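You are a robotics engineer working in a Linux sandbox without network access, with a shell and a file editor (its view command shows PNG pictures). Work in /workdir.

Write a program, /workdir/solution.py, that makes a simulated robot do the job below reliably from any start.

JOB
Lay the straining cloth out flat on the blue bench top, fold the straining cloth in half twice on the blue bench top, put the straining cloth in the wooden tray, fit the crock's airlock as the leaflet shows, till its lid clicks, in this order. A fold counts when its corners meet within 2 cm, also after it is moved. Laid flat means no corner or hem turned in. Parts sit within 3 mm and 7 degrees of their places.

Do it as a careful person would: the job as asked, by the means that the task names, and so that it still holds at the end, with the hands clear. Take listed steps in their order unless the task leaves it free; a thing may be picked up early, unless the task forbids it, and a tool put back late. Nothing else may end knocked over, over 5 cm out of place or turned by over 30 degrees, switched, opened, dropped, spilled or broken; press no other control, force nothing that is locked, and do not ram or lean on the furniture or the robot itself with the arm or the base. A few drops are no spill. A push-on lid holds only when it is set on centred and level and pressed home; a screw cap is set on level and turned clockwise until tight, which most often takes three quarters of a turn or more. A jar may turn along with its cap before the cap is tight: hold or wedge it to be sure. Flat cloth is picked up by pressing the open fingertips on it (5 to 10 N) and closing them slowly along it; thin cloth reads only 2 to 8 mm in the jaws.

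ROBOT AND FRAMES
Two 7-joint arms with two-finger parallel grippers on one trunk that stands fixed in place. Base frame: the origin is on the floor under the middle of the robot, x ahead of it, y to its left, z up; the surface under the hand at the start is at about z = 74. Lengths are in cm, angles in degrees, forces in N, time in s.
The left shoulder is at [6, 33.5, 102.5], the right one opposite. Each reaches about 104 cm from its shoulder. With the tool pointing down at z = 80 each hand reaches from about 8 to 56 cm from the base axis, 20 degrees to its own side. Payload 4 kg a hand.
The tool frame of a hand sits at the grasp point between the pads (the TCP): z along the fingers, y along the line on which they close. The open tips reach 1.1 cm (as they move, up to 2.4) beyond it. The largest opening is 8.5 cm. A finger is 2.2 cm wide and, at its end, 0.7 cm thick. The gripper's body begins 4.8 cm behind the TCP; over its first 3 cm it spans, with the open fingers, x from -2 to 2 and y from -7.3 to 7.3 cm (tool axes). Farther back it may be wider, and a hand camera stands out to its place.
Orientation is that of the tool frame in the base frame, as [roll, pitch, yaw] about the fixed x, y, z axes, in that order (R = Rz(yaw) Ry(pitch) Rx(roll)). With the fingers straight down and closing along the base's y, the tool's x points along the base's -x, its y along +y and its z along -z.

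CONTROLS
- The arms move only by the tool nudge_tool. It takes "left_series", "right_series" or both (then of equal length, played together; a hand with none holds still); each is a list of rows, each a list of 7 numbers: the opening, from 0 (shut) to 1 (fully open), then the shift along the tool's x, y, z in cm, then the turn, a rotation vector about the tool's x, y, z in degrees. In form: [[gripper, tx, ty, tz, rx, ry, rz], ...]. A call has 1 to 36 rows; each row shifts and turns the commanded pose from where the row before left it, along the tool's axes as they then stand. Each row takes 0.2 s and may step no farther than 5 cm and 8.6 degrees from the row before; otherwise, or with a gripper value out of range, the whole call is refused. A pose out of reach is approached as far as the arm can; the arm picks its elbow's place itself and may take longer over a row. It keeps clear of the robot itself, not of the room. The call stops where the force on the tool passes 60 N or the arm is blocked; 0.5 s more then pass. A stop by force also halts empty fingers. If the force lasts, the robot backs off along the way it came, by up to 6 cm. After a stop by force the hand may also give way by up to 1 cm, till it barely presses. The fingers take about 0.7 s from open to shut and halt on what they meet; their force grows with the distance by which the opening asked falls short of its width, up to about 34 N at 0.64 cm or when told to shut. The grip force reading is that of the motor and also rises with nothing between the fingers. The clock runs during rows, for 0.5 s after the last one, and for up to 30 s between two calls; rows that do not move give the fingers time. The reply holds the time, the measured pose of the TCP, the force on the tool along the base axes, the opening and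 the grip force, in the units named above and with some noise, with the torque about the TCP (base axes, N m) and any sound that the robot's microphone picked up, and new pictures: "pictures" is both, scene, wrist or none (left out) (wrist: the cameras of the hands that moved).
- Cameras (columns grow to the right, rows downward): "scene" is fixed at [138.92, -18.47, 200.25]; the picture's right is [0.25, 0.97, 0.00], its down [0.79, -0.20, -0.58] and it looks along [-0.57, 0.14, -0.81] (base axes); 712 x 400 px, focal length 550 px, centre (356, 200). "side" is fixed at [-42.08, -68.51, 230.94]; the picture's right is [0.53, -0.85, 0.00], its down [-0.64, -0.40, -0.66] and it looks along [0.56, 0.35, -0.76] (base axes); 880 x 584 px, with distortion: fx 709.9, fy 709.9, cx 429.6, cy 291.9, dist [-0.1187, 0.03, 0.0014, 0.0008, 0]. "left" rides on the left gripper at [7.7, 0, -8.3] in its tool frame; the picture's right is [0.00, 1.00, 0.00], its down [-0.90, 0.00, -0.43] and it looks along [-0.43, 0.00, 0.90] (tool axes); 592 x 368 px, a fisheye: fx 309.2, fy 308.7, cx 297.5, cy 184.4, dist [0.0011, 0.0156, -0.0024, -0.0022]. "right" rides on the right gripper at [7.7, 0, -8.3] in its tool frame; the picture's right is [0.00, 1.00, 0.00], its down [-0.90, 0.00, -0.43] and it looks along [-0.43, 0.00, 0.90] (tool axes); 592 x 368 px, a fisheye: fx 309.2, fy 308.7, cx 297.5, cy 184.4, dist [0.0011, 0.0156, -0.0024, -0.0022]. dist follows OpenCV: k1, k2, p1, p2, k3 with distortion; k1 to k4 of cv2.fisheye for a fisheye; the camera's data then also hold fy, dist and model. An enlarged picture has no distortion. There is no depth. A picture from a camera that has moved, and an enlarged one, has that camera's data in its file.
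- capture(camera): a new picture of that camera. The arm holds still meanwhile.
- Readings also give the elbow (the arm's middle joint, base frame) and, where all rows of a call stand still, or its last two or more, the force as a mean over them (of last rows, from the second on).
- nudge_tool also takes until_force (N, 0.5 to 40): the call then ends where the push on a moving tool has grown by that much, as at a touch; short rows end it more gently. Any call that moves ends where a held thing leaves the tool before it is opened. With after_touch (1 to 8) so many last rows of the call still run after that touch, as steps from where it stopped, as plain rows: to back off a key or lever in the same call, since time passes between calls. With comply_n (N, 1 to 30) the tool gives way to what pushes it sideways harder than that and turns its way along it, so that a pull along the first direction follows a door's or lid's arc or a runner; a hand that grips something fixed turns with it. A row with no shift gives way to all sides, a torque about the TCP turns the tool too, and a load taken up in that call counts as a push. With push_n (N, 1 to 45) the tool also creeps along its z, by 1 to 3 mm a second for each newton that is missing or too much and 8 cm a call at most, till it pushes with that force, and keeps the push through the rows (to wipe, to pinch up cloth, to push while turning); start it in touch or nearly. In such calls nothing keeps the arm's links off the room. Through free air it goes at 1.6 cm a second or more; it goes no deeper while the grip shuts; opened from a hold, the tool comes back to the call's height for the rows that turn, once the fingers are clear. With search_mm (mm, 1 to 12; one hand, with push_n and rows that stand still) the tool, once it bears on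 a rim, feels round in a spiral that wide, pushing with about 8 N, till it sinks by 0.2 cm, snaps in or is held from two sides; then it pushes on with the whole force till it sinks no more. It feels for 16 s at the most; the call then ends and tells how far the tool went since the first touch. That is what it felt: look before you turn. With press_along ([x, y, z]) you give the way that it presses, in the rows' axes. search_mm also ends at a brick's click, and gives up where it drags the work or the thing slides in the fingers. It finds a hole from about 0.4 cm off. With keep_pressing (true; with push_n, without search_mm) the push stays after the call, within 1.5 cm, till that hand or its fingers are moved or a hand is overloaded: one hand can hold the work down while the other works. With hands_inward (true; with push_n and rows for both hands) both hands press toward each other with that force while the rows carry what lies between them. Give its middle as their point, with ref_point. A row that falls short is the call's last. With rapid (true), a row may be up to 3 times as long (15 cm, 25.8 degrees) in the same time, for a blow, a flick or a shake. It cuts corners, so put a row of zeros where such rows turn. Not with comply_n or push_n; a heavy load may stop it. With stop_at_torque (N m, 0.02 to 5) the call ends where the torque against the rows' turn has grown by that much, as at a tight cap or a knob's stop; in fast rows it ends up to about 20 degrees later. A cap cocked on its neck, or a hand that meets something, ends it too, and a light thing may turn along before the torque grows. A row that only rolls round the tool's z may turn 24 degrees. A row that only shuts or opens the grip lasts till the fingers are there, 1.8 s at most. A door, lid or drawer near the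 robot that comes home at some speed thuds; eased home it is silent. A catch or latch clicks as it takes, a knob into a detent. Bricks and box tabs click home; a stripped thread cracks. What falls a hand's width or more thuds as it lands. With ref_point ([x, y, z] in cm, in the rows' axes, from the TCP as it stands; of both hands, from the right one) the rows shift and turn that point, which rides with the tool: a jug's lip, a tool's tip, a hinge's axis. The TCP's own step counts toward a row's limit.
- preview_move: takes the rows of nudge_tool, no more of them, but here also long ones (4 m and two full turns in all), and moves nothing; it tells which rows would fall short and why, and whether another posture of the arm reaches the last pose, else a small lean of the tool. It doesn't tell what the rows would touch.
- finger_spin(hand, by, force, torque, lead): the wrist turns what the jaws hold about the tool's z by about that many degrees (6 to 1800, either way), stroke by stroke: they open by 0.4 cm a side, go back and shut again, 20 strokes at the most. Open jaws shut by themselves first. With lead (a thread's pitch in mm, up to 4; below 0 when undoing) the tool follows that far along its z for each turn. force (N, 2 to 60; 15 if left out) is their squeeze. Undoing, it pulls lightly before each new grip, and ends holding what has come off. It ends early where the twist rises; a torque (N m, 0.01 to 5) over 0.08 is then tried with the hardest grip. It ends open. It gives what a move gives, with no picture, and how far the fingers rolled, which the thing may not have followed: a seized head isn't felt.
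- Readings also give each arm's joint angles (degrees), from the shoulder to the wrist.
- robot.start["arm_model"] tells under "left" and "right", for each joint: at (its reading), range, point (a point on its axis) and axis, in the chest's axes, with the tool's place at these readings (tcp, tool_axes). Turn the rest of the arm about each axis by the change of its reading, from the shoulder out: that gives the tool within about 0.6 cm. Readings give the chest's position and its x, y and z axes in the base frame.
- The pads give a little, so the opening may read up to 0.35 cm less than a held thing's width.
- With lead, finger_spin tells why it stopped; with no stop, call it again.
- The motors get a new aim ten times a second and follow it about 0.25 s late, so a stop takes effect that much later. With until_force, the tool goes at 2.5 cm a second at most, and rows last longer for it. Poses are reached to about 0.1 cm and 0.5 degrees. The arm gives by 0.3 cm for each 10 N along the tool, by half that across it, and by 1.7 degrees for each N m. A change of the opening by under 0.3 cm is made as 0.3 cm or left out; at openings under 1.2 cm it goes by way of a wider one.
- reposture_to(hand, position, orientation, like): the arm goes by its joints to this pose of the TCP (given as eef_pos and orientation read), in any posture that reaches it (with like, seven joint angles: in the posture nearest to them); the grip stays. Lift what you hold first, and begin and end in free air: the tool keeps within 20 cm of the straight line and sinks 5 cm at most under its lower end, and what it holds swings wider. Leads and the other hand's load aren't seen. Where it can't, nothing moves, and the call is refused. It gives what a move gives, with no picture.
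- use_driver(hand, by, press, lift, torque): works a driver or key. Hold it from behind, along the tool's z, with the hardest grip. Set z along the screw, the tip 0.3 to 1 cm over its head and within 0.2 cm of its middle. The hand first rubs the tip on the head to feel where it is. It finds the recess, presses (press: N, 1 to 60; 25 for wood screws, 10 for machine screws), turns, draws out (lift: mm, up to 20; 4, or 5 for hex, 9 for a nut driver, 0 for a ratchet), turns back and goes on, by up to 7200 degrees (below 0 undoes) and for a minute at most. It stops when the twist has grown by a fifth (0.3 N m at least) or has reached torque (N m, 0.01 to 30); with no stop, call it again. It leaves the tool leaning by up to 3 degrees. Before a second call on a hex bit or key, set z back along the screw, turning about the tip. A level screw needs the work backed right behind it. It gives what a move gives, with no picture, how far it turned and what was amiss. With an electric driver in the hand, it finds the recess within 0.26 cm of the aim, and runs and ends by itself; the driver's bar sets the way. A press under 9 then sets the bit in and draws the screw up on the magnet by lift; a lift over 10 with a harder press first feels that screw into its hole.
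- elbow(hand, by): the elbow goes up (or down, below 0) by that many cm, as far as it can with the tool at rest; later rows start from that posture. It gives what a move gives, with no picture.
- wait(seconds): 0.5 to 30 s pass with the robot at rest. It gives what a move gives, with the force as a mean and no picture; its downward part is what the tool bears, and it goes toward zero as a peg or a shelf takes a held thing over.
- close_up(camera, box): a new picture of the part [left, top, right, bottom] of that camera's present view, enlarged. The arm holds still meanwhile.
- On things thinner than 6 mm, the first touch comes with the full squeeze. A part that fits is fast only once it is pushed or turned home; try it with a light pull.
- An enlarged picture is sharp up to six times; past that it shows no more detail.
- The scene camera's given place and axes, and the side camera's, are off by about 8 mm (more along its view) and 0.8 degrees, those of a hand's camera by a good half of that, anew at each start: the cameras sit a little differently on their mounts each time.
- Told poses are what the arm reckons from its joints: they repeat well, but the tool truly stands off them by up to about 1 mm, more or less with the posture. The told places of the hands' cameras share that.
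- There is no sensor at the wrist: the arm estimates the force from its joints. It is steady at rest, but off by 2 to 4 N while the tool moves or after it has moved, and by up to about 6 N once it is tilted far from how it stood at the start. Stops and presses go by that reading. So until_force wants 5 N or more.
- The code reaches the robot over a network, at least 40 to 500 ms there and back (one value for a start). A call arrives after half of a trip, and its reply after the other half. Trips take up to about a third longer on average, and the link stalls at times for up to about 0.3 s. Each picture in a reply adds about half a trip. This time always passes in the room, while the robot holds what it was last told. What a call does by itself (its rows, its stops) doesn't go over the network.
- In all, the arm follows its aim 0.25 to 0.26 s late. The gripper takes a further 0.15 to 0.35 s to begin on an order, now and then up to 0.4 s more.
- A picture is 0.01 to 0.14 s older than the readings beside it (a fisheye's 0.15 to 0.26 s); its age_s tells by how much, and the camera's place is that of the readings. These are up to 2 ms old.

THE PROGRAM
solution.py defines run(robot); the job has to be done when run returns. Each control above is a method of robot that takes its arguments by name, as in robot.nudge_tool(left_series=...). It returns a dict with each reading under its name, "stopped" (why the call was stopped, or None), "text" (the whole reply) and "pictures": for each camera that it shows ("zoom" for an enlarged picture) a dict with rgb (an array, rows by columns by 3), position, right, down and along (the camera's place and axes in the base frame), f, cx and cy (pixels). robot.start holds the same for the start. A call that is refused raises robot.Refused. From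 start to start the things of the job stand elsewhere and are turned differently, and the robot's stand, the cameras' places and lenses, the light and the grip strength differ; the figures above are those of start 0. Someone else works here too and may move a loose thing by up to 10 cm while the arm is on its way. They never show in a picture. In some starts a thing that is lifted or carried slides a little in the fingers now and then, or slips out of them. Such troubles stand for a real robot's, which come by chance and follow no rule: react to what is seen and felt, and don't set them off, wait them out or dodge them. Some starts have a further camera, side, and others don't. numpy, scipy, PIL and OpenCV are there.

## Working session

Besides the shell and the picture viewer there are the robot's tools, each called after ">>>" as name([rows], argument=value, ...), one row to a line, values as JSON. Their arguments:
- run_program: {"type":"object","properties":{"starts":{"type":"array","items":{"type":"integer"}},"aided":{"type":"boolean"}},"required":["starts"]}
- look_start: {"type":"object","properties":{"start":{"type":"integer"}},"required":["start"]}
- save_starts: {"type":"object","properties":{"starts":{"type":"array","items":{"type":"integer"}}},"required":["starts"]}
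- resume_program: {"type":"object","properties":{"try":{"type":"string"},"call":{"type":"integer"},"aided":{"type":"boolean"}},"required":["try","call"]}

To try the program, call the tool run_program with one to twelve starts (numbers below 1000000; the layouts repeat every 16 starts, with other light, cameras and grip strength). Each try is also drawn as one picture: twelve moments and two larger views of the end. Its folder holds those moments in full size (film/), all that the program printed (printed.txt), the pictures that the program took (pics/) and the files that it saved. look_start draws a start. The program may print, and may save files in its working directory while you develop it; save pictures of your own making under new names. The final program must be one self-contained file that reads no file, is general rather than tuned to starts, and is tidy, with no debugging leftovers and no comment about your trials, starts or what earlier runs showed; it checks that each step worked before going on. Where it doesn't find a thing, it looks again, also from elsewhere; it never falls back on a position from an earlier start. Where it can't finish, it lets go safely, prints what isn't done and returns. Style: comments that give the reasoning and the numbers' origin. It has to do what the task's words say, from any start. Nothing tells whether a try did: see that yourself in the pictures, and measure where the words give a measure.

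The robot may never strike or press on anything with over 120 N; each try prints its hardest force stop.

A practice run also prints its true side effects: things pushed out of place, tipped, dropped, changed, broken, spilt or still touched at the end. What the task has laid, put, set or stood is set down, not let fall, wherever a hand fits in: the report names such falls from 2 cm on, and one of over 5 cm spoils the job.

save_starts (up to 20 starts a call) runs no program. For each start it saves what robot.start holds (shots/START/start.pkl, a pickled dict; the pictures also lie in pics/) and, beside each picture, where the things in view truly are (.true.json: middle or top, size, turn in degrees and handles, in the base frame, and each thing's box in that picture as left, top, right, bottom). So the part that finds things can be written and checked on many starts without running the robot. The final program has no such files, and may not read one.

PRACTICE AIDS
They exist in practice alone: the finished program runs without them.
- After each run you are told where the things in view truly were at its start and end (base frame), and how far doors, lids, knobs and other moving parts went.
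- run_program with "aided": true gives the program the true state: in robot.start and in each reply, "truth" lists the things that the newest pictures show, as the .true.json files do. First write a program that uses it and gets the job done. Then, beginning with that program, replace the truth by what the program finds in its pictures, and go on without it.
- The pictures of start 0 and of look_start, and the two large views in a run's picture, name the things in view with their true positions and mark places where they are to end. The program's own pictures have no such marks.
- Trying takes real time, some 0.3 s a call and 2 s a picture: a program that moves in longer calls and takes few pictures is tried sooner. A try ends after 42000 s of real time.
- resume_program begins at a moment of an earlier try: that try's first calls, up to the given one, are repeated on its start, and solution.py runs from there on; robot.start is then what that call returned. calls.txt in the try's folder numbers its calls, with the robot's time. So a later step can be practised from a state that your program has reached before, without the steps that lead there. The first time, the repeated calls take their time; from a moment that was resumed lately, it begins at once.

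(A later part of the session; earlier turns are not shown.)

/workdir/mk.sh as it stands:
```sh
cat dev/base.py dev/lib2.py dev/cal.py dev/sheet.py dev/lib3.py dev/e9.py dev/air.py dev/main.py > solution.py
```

```bash
cd /workdir; cat dev/e9.py dev/main.py
```

```text
def cloth_job(b,T,idx):
    c=np.array(T['straining cloth']['centre']); k=np.array(T['cider crock']['centre']); tr=T['wooden tray_top']; X=idx%3
    yb=T['blue bench top_top']['top'][1]; edge=T['blue bench top_top']['top'][0]-34
    obst=[(t['centre'][0],t['centre'][1],t['size'][0]/2+(2 if t['tilt']>45 else 0),t['foot_top_z'][1]) for n,t in T.items() if 'foot_top_z' in t and 'tray' not in n and 'leaf' not in n]
    yl=min(y-r-(7.5 if top>80 else 4.5) for x,y,r,top in obst); yc=min(yl-CW/2,-5)
    obst=[o for o in obst if o[3]<88]+[(k[0],k[1],5.75,85),(k[0],k[1],3.5,87),(k[0],k[1],2,89.2)]
    a=wrap(tr['yaw']*4)/4; tc=np.array(tr['top'][:2]); ext=13.5*(abs(math.sin(math.radians(a)))+abs(math.cos(math.radians(a))))
    log('edge',edge,'yc',yc,'tray left',tc[1]+ext,'need',yc-CW/2-5)
    if tc[1]+ext>yc-CW/2-5:
        t2=np.array([max(tc[0],edge+16),max(yb-62+14,min(tc[1],yc-CW/2-6-13.5))])
        G=lambda tc,a,z:(np.r_[tc-dirv(a)*13.1,z],hand(a-90,0))
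        b.go({'right':[(*G(tc,a,92),0.5),(*G(tc,a,77.6),0.5)]},turn=8.5)
        b.path({'right':[(None,None,0),(None,None,0,1),(*G(t2,0,77.7),0,10),(None,None,0.4),(*G(t2,0,92),0.4)]},step=2.5); st(b,'tray',['right']); tc=t2; a=0
    AZ={h:0 for h in H2}
    def P(h,x,w,z,pref=10):
        tip=[x,yc+SIDE[h]*w/2,74+z]
        for t in sorted(range(-30,80),key=lambda t:abs(t-pref)):
            R=Rot.from_euler('y',-t,degrees=True).as_matrix()@hand(AZ[h],0)
            if 30<span(h,tip,R)<67: return at(tip,R)
        return at(tip,fit(h,tip,hand(0,50)))
    def width(): return np.linalg.norm((tip_of(b,'left')-tip_of(b,'right'))[:2])
    def abandon():
        log('LOST',gaps(b,H2)); w=min(width(),30)
        b.go({h:[P(h,edge+22,w,max(10,tip_of(b,h)[2]-74)),P(h,edge+22,w,10),P(h,edge+18,w,3)] for h in H2},step=3); let_go(b,H2)
    flat=False
    for n in range(6):
        pic,C,t=look_cloth(b,c if n==0 else [edge+22,yc],'pass%d'%n,20 if n==0 else 28,40 if n==0 else 55); c=np.array(t['centre'])
        M=Map(pic,c,30,75 if t['lies_open']<0.5 else 74.15); m,red=cloth_mask(M,c,edge-3); H=hems(M,m,red); area=m.sum()/100/CW/CL
        log(' SEEN %.2f'%area,*['L%.1f '%L+' '.join('(%.1f|%.1f)'%(blemish(e),np.linalg.norm(C[:,:2]-e[3],axis=1).min()) for e in E) for L,E in H])
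        dd=[np.linalg.norm(C[i,:2]-C[j,:2]) for i,j in ((0,1),(3,2),(0,3),(1,2))]
        if t['lies_open']>=0.95 and min(dd[:2])>32.3 and min(dd[2:])>36.5: flat=True; break
        if n==5: break
        L,E=max(H,key=lambda q:q[0]-sum(blemish(e) for e in q[1])*(area>0.5)); far=E[0][0][0]+E[1][0][0]>2*c[0] or area<0.5
        U=int(RNG.integers(3)>0); shake=int(RNG.integers(2)); gap=4.0; anchor=None; AZ={h:0 for h in H2}; out={h:np.array([0,SIDE[h]]) for h in H2}
        if area<0.5:
            cost,*two=pick_pair(*[sites(h,M,m,e[:2],4,obst) for h,e in zip(H2,E)]); spots={h:(q[1],q[4][1]) for h,q in zip(H2,two)}; inw={h:unit(c[:2]-spots[h][0]) for h in H2}; U=0
        else:
            spots={}; inw={}
            for h,(e,u,nn,corner) in zip(H2,E):
                ax=-unit(u+nn); v=np.array([-ax[1],ax[0]]); foot=np.array([-ax*(gap/2+0.7)+k*v for k in (-0.9,0,0.9)])
                xy=next((corner+ax*s for s in np.arange(gap/2+1.5,8,0.2) if M.at(m,corner+ax*s+foot).min()>0),corner+ax*5)
                az=wrap(2*(ang(ax)-90))/2; opts=[]
                for le in range(-20,50,5):
                    R=hand(az,le); d=span(h,np.r_[xy,74],R); opts.append((abs(le-15)*0.05+3*max(0,d-68.5,29-d)+2*max(0,1.5-clearance(tcp_for(xy,R,gap,74),R,gap,obst)),le))
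                spots[h]=(xy,hand(az,min(opts)[1])); inw[h]=ax; AZ[h]=(-45 if far else 45)*SIDE[h]; out[h]=unit([1 if far else -1,SIDE[h]])
            anchor=inw
        log(' PASS far',far,'U',U,'shake',shake)
        b.go({h:[(tcp_for(xy,R,4,93),fit(h,np.r_[xy,93],R),0.5)] for h,(xy,R) in spots.items()},step=4.9,turn=8.5)
        if not grab(b,spots,gap,inw,anchor,'heap' if area<0.5 else 'corner'): let_go(b,H2); continue
        w=min(max(width(),18),26); x0=np.mean([tip_of(b,h)[0] for h in H2]); xh=edge+10 if far else edge+40
        b.go({h:[(b.cmd[h][0]+[0,0,5],None,None),P(h,(x0+xh)/2,w,25),P(h,xh,w,39)] for h in H2},tol=0.8,turn=8.5)
        if not holding(b): abandon(); continue
        b.path({h:[(b.cmd[h][0]+[0,SIDE[h]*(33-w)/2,0],None,None)] for h in H2},step=0.5,until_force=6); w=abs(tip_of(b,'left')[1]-tip_of(b,'right')[1])-0.8
        log(' taut',round(w,1),gaps(b,H2))
        if not holding(b): abandon(); continue
        if shake:
            b.go({h:[P(h,xh,w,40)] for h in H2},tol=0.8)
            b.path({h:[(b.cmd[h][0]+[dx,0,dz],None,None) for dx,dz in ((-4,0),(0,0),(-4,0),(0,0),(-4,0),(0,0))]+[(None,None,None,3)] for h in H2},step=4.9)
        if far:
            xe=edge+38.5; b.go({h:[P(h,edge-4,w,38),P(h,edge-4,w,14)] for h in H2},step=3.5,tol=0.8)
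            if not holding(b): b.go({h:[P(h,edge-4,w,38)] for h in H2}); abandon(); continue
            b.path({h:[P(h,edge+3,w,4.5),P(h,xe-1,w,4),P(h,xe,w,2.5),P(h,xe,w,0.4)] for h in H2},step=2.5)
        else:
            xe=edge+5.5; b.go({h:[P(h,xe+41,w,39),(None,None,None,2)] for h in H2},tol=0.8,step=2.5)
            b.path({h:[P(h,xe+s,w,z,0) for s,z in ((35,33),(20,21),(7,8),(1,4),(0,2.5),(0,0.4))] for h in H2},step=2.5)
        log(' laid',gaps(b,H2))
        if U: unpinch(b,H2,gap+0.6,out)
        else: let_go(b,H2,3.4,out)
    log('FLAT',flat,n,b.elb-yb-62)
    if t['lies_open']<0.88: return
    for q in range(4):
        if C[q,2]>75.0:
            inn=unit(c[:2]-C[q,:2]); xy=C[q,:2]-inn*0.2; h='left' if xy[1]>c[1] else 'right'; R=fit(h,np.r_[xy,74],hand(0,0))
            b.go({h:[at(np.r_[xy+inn*4,84],R,0),at(np.r_[xy+inn*4,74.7],R,0)]},step=4.9,turn=8.5); b.path({h:[at(np.r_[xy,74.6],R,0),at(np.r_[xy,74.2],R,0)]},step=1.5)
            b.path({h:[(None,None,None,7)]},push_n=8,press_along=[float(x) for x in R.T@[0,0,-1]]); b.path({h:[(b.cmd[h][0]+[0,0,12],None,None)]})
            pic,C2,t=look_cloth(b,[edge+22,yc],'iron'); log('IRON',C[q],C2[q]); C=C2; break
    i,j,k,l=near_far(C); spots={}; inw={}
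    mids={'left':(C[i,:2]+C[k,:2])/2,'right':(C[j,:2]+C[l,:2])/2}; lat=unit(mids['left']-mids['right']); gap=4.4
    for h in H2:
        inw[h]=-lat*SIDE[h]; xy=mids[h]+inw[h]*1.4; az=ang(inw[h]); spots[h]=(xy,hand(az,lean_for(h,np.r_[xy,74],az,0,hi=70) or 0))
    b.go({h:[(tcp_for(xy,R,4,93),fit(h,np.r_[xy,93],R),0.5)] for h,(xy,R) in spots.items()},step=4.9,turn=8.5)
    if not grab(b,spots,gap,inw,None,'mid1'): return
    w=width(); x0=tip_of(b,'left')[0]
    def Q(h,x,z): tip=[x,yc+SIDE[h]*w/2,74+z]; return at(tip,fit(h,tip,hand(-90*SIDE[h],0)))
    cur=lay_curve(19.3); xend=edge+4
    b.go({h:[Q(h,x0,10),Q(h,x0,cur[0][1]),Q(h,xend+cur[0][0],cur[0][1]),(None,None,None,2)] for h in H2},step=2.5,tol=0.8)
    b.path({h:[Q(h,xend+s,z) for s,z in cur[1:]] for h in H2},step=2); log(' laid',gaps(b,H2)); let_go(b,H2,2.0)
    pic,C,t=look_cloth(b,[edge+14,yc],'fold1',22,44); log('FOLD1',np.round(C[0]-C[3],1),np.round(C[1]-C[2],1))
    if max(np.linalg.norm(C[0]-C[3]),np.linalg.norm(C[1]-C[2]))>6: return
    lp,rp=((0,3),(1,2)) if C[0,1]>C[1,1] else ((1,2),(0,3))
    A=(C[lp[0],:2]+C[lp[1],:2])/2; B=(C[rp[0],:2]+C[rp[1],:2])/2; lat=unit(A-B); fw=np.array([lat[1],-lat[0]])
    hem=(A+B)/2; short=min((C[q,:2]-hem)@fw for q in range(4))
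    spots={'left':(hem-fw*17.3,hand(ang(-fw),-10)),'right':(hem+fw*(short-1.5),hand(ang(fw),0))}; inw={'left':fw*0.3,'right':-fw*0.3}
    for h,pref in (('left',-12),('right',0)):
        xy,R=spots[h]; spots[h]=(xy,hand(az_of(R),lean_for(h,np.r_[xy,74],az_of(R),pref,hi=70) or 0))
    b.go({'left':[([40,20,100],hand(-90,0),0.5),(tcp_for(spots['left'][0]+[0,12],spots['left'][1],4,90),spots['left'][1],0.5)],'right':[(tcp_for(*spots['right'],4,z),spots['right'][1],0.5) for z in (95,88)]},step=4.9,turn=8.5)
    grab(b,spots,float(RNG.choice([5.2,6.6])),inw,None,'mid2',need=0.36,push=int(RNG.choice([6,9])))
    t0={h:tip_of(b,h) for h in H2}; cur=lay_curve(17.2,2); roll=Rot.from_rotvec(np.r_[fw,0]*-20,degrees=True).as_matrix()
    def S(h,y,z): tip=np.r_[t0[h][:2]+lat*y,74+z]; return at(tip,fit(h,tip,(roll if h=='left' else np.eye(3))@spots[h][1],hi=69.5))
    b.go({h:[(b.cmd[h][0]+[0,0,3],None,None),S(h,0,9),S(h,-2,cur[0][1]),S(h,12-cur[0][0],cur[0][1]),(None,None,None,2)] for h in H2},step=2.5,tol=0.8); log(' hang2',gaps(b,H2)); cl(b,' hanging')
    b.path({h:[S(h,12-s,z+0.2) for s,z in cur[1:]] for h in H2},step=2); log(' laid',gaps(b,H2)); let_go(b,H2,2.2)
    b.go({'left':[([40,20,100],hand(-90,0),0.5)]},step=4.9,turn=8.5)
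    pic,C,t=look_cloth(b,[edge+14,yc+3],'fold2',16,32)
    spread=lambda C:np.linalg.norm(C[:,None]-C[None],axis=2).max()
    log('FOLD2',round(spread(C),1),np.round(C-C.mean(0),1).tolist(),t['corners'])
    if spread(C)>8: return
    K=np.mean(t['corners'],0)[:2]; gap=7.0; h='right'
    xy=K+lat*(3.8 if X==2 else 0); ax=fw if X==0 else lat; R=hand(ang(ax)-90,0)
    grab(b,{h:(xy,R)},gap,{h:np.zeros(2)},None,'carry%d'%X,need=0.7,push=9)
    U=lambda p,z,R:at(np.r_[p,74+z],fit(h,np.r_[p,74+z],R)); R2=Rot.from_euler('z',a-ang(fw),degrees=True).as_matrix()@R
    if X<2:
        b.go({h:[U(xy,3,R),U(xy,13,R),U(tc,13,R2)]},step=2.5); log(' carry',gaps(b,[h])); cl(b,' hanging')
        b.path({h:[U(tc,1.0,R2)]},step=1.5); cl(b,' held')
    else:
        end=tc+dirv(a+90)*3.8
        b.go({h:[U(xy,3,R),U(xy-lat*4,18,R),U(end-dirv(a+90)*17,18,R2)]},step=2.5); log(' carry',gaps(b,[h])); cl(b,' hanging')
        b.path({h:[U(end-dirv(a+90)*17,14,R2),U(end-dirv(a+90)*8,8,R2),U(end,4,R2),U(end,1.0,R2)]},step=2); cl(b,' held')
    unpinch(b,[h],7,None)
    pic,C,t=look_cloth(b,tc,'tray',16,32); log('TRAY',round(spread(C),1),np.round(C-C.mean(0),1).tolist(),t['corners'],t['top_z'])
def run(robot):
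    global RNG
    b=Bot(robot); T=truth(robot.start)
    c=np.array(T['straining cloth']['centre']); RNG=np.random.default_rng(int(c[0]*10+c[1]*77)%1000)
    unwind(b); survey(b,T)
    k=np.array(T['cider crock']['centre']); idx=int(np.argmin(np.linalg.norm(np.array(CROCKS)-k[:2],axis=1))); log('layout',idx,b.last['time'])
    (air_job if idx in (2,7,9,13) else cloth_job)(b,T,idx)
```

```bash
cd /workdir; cat dev/air.py; cat mock.py
```

```text
PART={'ring':dict(name='green neck ring',r=2.75,h=1.1,rings=(2.75,1.98),low=1.0,sink=2.3),
 'bung':dict(name='rubber bung',r=1.75,h=2.8,rings=(1.75,0.52),low=1.25,sink=1.5),
 'cup':dict(name='airlock cup',r=1.7,h=6.4,rings=(1.7,1.4),low=3.0,sink=2.2),
 'float':dict(name='yellow float',r=0.9,h=4.0,rings=(0.9,),low=1.2,sink=2.6),
 'lid':dict(name='red airlock lid',r=2.05,h=2.2,rings=(2.05,),low=1.8,sink=0.8)}
def circle_fit(pic,c,radii,reach=0.8,dz=0.0):
    """centre and height of concentric circles near c"""
    th=np.arange(0,360,5); N=np.array([dirv(t) for t in th]); O=pic['position']; ppc=40
    M=Map(pic,c,max(radii)*1.15+reach+0.3,c[2],ppc); f=np.log(cv2.GaussianBlur(M.im.astype(np.float32),(0,0),1.0)+20)
    gi,gj=np.gradient(f,axis=(0,1)); S=np.dstack([(gi*gi).sum(2),(gi*gj).sum(2),(gj*gj).sum(2)]); S=S/(S[...,0]+S[...,2]+0.0004)[...,None]
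    A=cv2.GaussianBlur(np.dstack([S[...,0]-S[...,2],2*S[...,1]]),(0,0),1.0); W=np.c_[N[:,0]**2-N[:,1]**2,2*N[:,0]*N[:,1]]
    def score(C,k):
        ij=M.ij(C[:,None]+np.concatenate([N*r*k for r in radii])[None]).astype(np.float32)
        return (cv2.remap(A,ij[...,1],ij[...,0],cv2.INTER_LINEAR)*np.tile(W,(len(radii),1))).sum(2).mean(1)
    def grid(c,r,s): g=np.arange(-r,r+1e-6,s); return c+np.stack(np.meshgrid(g,g),-1).reshape(-1,2)
    best=None
    for z in (np.arange(-dz,dz+1e-6,0.1) if dz else [0]):
        k=(O[2]-c[2])/(O[2]-c[2]-z); C=grid(np.array(c[:2]),reach,0.04); s=score(C,k)
        C=grid(C[s.argmax()],0.04,0.01); s=score(C,k)
        if best is None or s.max()>best[0]: best=(s.max(),np.r_[O[:2]+(C[s.argmax()]-O[:2])/k,c[2]+z])
    return best[1],best[0]
def grip_pose(top,R,P):
    s=R[:,2].copy(); s[2]=0
    return at(np.array(top)+s*1.3-[0,0,P['low']],R,None,2*P['r'])[0]+[0,0,0]
def room(p,R,gap,obst,yb,edge):
    B=hand_balls(gap); Q=p+B[:,:3]@R.T
    return min(clearance(p,R,gap,obst),(yb+62-Q[:,1]-B[:,3]).min(),(edge+42+0.5*(Q[:,2]-74)-Q[:,0]-B[:,3]).min())
def strain(h,p,R):
    w=p-30.95*R[:,2]-shoulder(h); d=np.linalg.norm(w)
    return max(0,d-69,30-d)+0.2*max(0,abs(wrap(ang(w)-az_of(R)))-140)
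def view_pose(P,R,dist,off=0):
    a=math.radians(25.5+off); return np.array(P)-R@(np.array([7.7,0,-8.3])+dist*np.array([-math.sin(a),0,math.cos(a)]))
def text(b): return ' / '.join(l[:300] for l in b.last['text'].split('\n') if not l.startswith(('left_','right_','time','chest')))
def air_job(b,T,idx):
    h='left'; yb=T['blue bench top_top']['top'][1]; edge=T['blue bench top_top']['top'][0]-34
    b.go({'right':[PARK['right']],'left':[cam_pose([56,yb+34,122],0)]},step=4.9,turn=8.5)
    T.update(truth(rec('parts',b.r.capture(camera=h))))
    entry=89.2; seat=(1.8,1.45); zseat=89.2
    def tr(r,name):
        T.update(truth(r)); t=T[name]; return np.array(t['centre']),t
    for key,P in PART.items():
        c,t=np.array(T[P['name']]['centre']),T[P['name']]; k=np.array(T['cider crock']['centre']); lying=t['tilt']>45; w=2*P['r']; g=min(8.5,w+1.6)
        obst=[(q['centre'][0],q['centre'][1],q['size'][0]/2+(2 if q['tilt']>45 else 0),q['foot_top_z'][1]) for n,q in T.items() if 'foot_top_z' in q and n not in (P['name'],'cider crock','wooden tray','airlock leaflet')]+[(k[0],k[1],5.75,85),(k[0],k[1],3.5,87),(k[0],k[1],2,89.2)]
        top=np.r_[c[:2],74+P['h']]; end=np.r_[k[:2],entry+P['h']+1.5]; opts=[]
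        if lying:
            Ms=[]
            b.go({h:[up(b,h,100),cam_pose([c[0]-2,c[1],102],0)]},step=4.9,turn=8.5); pic,r=zoomed(b,h,c,6,'lying')
            M=Map(pic,c,5,75.7,20); br,gr,f=chroma(M.im); lab,_=ndi.label(br<(np.median(br)+br[100,100])/2); Q=M.xy(np.argwhere((lab==lab[100,100])&(abs(gr-gr[100,100])<0.15)))
            u=np.linalg.svd(Q-Q.mean(0),full_matrices=False)[2][0]; s=(Q-Q.mean(0))@u; u=u*np.sign(s.max()+s.min()); s=(Q-Q.mean(0))@u
            tip=Q.mean(0)+u*s.max(); log('LYING',ang(u),tip,s.max(),s.min(),t); top=np.r_[tip-u*6.4,75.7]
            for le in range(20,55,5):
                R=hand(ang(-u),-le); p=np.r_[tip-u*4.6,75.6]-R[:,2]*(tip_len(w)-0.7)
                for az2 in range(-60,61,20):
                    R2=hand(az2,90-le); opts.append((3*strain(h,p,R)+3*strain(h,end,R2)+2*max(0,1.5-room(p,R,g,obst,yb,edge))+0.02*abs(le-40)+0.01*abs(az2),R,R2,p,le,ang(-u)))
        else:
            for le in (0,10,15,20,25,30,35,40,-15,-20,-25,-30):
                ends=[]
                for az2 in range(-165,166,15):
                    R2=hand(az2,le); q=grip_pose(end,R2,P); ends.append((3*strain(h,q,R2)+2*max(0,1.5-room(q,R2,g,[],yb,edge))+0.004*abs(az2),az2))
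                c2,az2=min(ends)
                for az in range(-120,121,15):
                    R=hand(az,le); p=grip_pose(top,R,P)
                    opts.append((c2+3*strain(h,p,R)+3*strain(h,p+[0,0,20],R)+2*max(0,1.5-room(p,R,g,obst,yb,edge))+0.03*abs(le-10)+0.5*(le<0)+0.003*abs(az-az2),R,hand(az2,le),p,le,az))
        cost,R,R2,p,le,az=min(opts,key=lambda o:o[0]); log('PART',key,'cost %.1f'%cost,'lean',le,'az',az,'az2',round(az_of(R2)),'t',b.last['time'])
        way=lambda R0,R1:hand((az_of(R0)+az_of(R1))/2,15)
        hi=np.r_[p[:2],102]
        b.go({h:[up(b,h,102),((b.cmd[h][0]+hi)/2,way(b.cmd[h][1],R),g/8.5),(hi,fit(h,hi,R),None),(p+[0,0,9],R,None),(None,None,None)]},step=4.9,turn=8.5)
        if not lying:
            pic,r=zoomed(b,h,top,4.5,key+'_bench'); c,t=tr(r,P['name']); top=np.r_[c[:2],top[2]]; f,s=circle_fit(pic,top,P['rings']); f2,s2=circle_fit(pic,top,P['rings'],dz=0.6)
            log(' bench fit',(f-top).round(2),round(s,2),(f2-top).round(2),round(s2,2)); top=f; p=grip_pose(top,R,P)
        b.go({h:[(p+[0,0,4],R,None),(p,R,None)]},step=1.5,tol=0.3)
        b.path({h:[(None,None,(w+0.5)/8.5),(None,None,max(0,w-0.7)/8.5),(None,None,None,2)]}); log(' grip',gaps(b,[h]),b.last['left_contact_force'])
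        p0,R0=b.pose(h); held=R0.T@(top-p0)
        axis=R0.T@(np.r_[-u,0] if lying else [0,0,1]); R2=Rot.align_vectors([[0,0,1]],[R2@axis])[0].as_matrix()@R2
        def place(top): return np.array(top)-R2@held
        zc=max(entry+P['h']+2.5,0); back=-np.r_[dirv(az_of(R2)),0]*(5 if abs(le)<=25 and not lying else 9)*(1 if le>=0 or lying else -0.0); look=place(np.r_[k[:2],zc])+back
        hi=np.r_[p[:2],look[2]]
        b.go({h:[(p+[0,0,3],None,None),(hi,fit(h,hi,R),None),((hi+look)/2,Rot.from_rotvec(Rot.from_matrix(R2@R.T).as_rotvec()/2).as_matrix()@R if abs(az_of(R)-az_of(R2))<170 else way(R,R2),None),(look,R2,None),(None,None,None)]},step=3.5,turn=7,tol=0.3); log(' carried',gaps(b,[h]))
        p1,R1=b.pose(h); e=p1+R1@held; pic,r=zoomed(b,h,e,P['r']+1.5,key+'_held'); c,t=tr(r,P['name'])
        f,s=circle_fit(pic,e,P['rings'],dz=0.6); f0,s0=circle_fit(pic,e,P['rings']); log(' held fit',(f-e).round(2),round(s,2),(f0-e).round(2),round(s0,2),'true',(c-e).round(2),t['tilt'],t['foot_top_z'],'e',e.round(2))
        held=R1.T@(np.r_[f0[:2],e[2]]-p1)
        k=np.array(T['cider crock']['centre']); e=np.r_[k[:2],zseat]; pic,r=zoomed(b,h,e,4,key+'_seat'); k,t=tr(r,'cider crock'); e=np.r_[k[:2],zseat]
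        f,s=circle_fit(pic,e,seat); f2,s2=circle_fit(pic,e,seat,dz=0.8); log(' seat fit',(f-e).round(2),round(s,2),(f2-e).round(2),round(s2,2))
        def sunk(): p,Rm=b.pose(h); return entry-((p+Rm@held)[2]-P['h'])
        b.go({h:[(place(np.r_[f[:2],zc]),None,None),(place(np.r_[f[:2],entry+P['h']+0.6]),None,None),(None,None,None)]},step=2,tol=0.3)
        p1,R1=b.pose(h); d=f[:2]-(p1+R1@held)[:2]; log(' aim off',d.round(2))
        b.path({h:[(b.cmd[h][0]+np.r_[d,0],None,None),(b.cmd[h][0]+np.r_[d,-0.6-P['sink']-0.3],None,None)]},step=0.25,until_force=6)
        log(' down %.2f'%sunk(),b.last['left_contact_force'],gaps(b,[h]),text(b)); pa=[float(x) for x in R2.T@[0,0,-1]]
        if sunk()<0.25:
            b.path({h:[(None,None,None,5)]},push_n=10,search_mm=4,press_along=pa); log(' search %.2f'%sunk(),b.last['left_contact_force'],text(b))
        if key in ('bung','cup','lid'):
            for F in (12,22):
                b.path({h:[(None,None,None,7)]},push_n=F,press_along=pa); log(' push',F,'%.2f'%sunk(),b.last['left_contact_force'],text(b))
            b.path({h:[(b.pose(h)[0],None,None)]})
        pic,r=zoomed(b,h,np.r_[f[:2],entry],5,key+'_in'); c,t=tr(r,P['name']); log(' in',c,t['tilt'],t['foot_top_z'],T['cider crock']['centre'])
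        b.path({h:[(None,None,(w+1.2)/8.5),(None,None,None,2),(b.cmd[h][0]-R2[:,2]*2+[0,0,2],None,None),(b.cmd[h][0]+[0,0,5]+back,None,None),(None,None,None)]},step=2)
        pic,r=zoomed(b,h,np.r_[f[:2],entry],5,key+'_set'); c,t=tr(r,P['name']); log(' set',c,t['tilt'],t['foot_top_z'],T['cider crock']['centre'])
        if key in ('bung','cup','lid') and t['tilt']<15:
            R3=R2 if not lying and le>=0 else fit(h,np.r_[c[:2],98],hand(az_of(R2) if le>=0 else 0,10)); zt=t['foot_top_z'][1]
            b.go({h:[(b.cmd[h][0]+[0,0,2],R3,0),(tcp_for(c[:2],R3,0,zt+2),R3,0),(tcp_for(c[:2],R3,0,zt+0.3),R3,0)]},step=3,tol=0.3)
            for F in (10,25,40,45):
                b.path({h:[(None,None,None,8)]},push_n=F,press_along=[float(x) for x in R3.T@[0,0,-1]]); log(' press',F,'tip z %.2f'%(b.pose(h)[0][2]+2.4*R3[2,2]-1.1*abs(R3[2,0])),b.last['left_contact_force'],text(b))
            b.path({h:[(b.cmd[h][0]+[0,0,3],None,1),(b.cmd[h][0]+[-5,0,5],None,1),(None,None,None)]},step=2)
            pic,r=zoomed(b,h,np.r_[f[:2],entry],5,key+'_pressed'); c,t=tr(r,P['name']); log(' pressed',c,t['tilt'],t['foot_top_z'],T['cider crock']['centre'])
        if np.linalg.norm(c[:2]-np.array(T['cider crock']['centre'][:2]))>1: log('FAILED',key); return
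        if key=='bung': entry=zseat=t['foot_top_z'][1]; seat=P['rings']
        if key=='cup': entry=t['foot_top_z'][1]; zseat=entry-0.6; seat=P['rings']
        if key=='float': entry=zseat
    log('END',b.last['time'],b.elb-yb-62)
# dry run of solution.py against a kinematic mock: catches exceptions and refused rows
import sys,pickle,json,glob,numpy as np,os
from scipy.spatial.transform import Rotation as Rot
os.makedirs('/tmp/mock',exist_ok=True)
src=open('solution.py').read()
o=pickle.load(open('runs/004_start3/survey.pkl','rb')); d=pickle.load(open('shots/3/start.pkl','rb'))
T=[]
for q in o: T+=q.get('truth',[])
RC=dict(pickle.load(open('runs/006_start3/rec.pkl','rb'))); R11=dict(pickle.load(open('runs/011_start3/rec.pkl','rb')))
os.chdir('/tmp/mock')
class R:
    class Refused(Exception): pass
    def __init__(s):
        s.start=dict(d,truth=T); s.st=dict(s.start); s.t=0
    def nudge_tool(s,**k):
        for h in('left','right'):
            rows=k.get(h+'_series')
            if not rows: continue
            assert len(rows)<=36; json.dumps(rows)
            p=np.array(s.st[h+'_eef_pos']); M=Rot.from_euler('xyz',s.st[h+'_orientation'],degrees=True)
            for r in rows:
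                assert 0<=r[0]<=1 and np.linalg.norm(r[1:4])<=5 and np.linalg.norm(r[4:])<=8.6,r
                p=p+M.apply(r[1:4]); M=M*Rot.from_rotvec(r[4:],degrees=True)
            s.st[h+'_eef_pos']=list(np.round(p,2)); s.st[h+'_orientation']=list(M.as_euler('xyz',degrees=True)); s.st[h+'_finger_gap']=max(0.2,r[0]*8.5); n=len(rows)
        s.st['time']=round(s.st['time']+n*0.2+0.7,1); return dict(s.st)
    def capture(s,camera): return dict(s.st,pictures=RC['A'+camera]['pictures'] if camera in('left','right') else {})
    def close_up(s,camera,box):
        tag=sys._getframe(2).f_locals.get('tag',''); tag={'pass0':'heap','iron':'pass3'}.get(tag,tag)
        if tag in R11: return R11[tag]
        return dict(s.st,pictures=RC['Aleft']['pictures']|{'zoom':RC['Aleft']['pictures']['left']})
    def wait(s,seconds): return dict(s.st)
if len(sys.argv)>1: src=src.replace("log('layout'",'idx='+sys.argv[1]+";log('layout'")
if len(sys.argv)>2: T=[dict(t,tilt=90) if 'cup' in t['name'] else t for t in T]
src=src.replace('log(\'FAILED\',key); return','pass')
g={}; exec(compile(src,'/workdir/solution.py','exec'),g); r=R(); g['run'](r); print('ok',r.st['time'])
```

```bash
cd /workdir; sh mk.sh; python3 mock.py 3 | tail -3; python3 mock.py 2 x | tail -3
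```

```text
ok 293.1
ok 157.0
```

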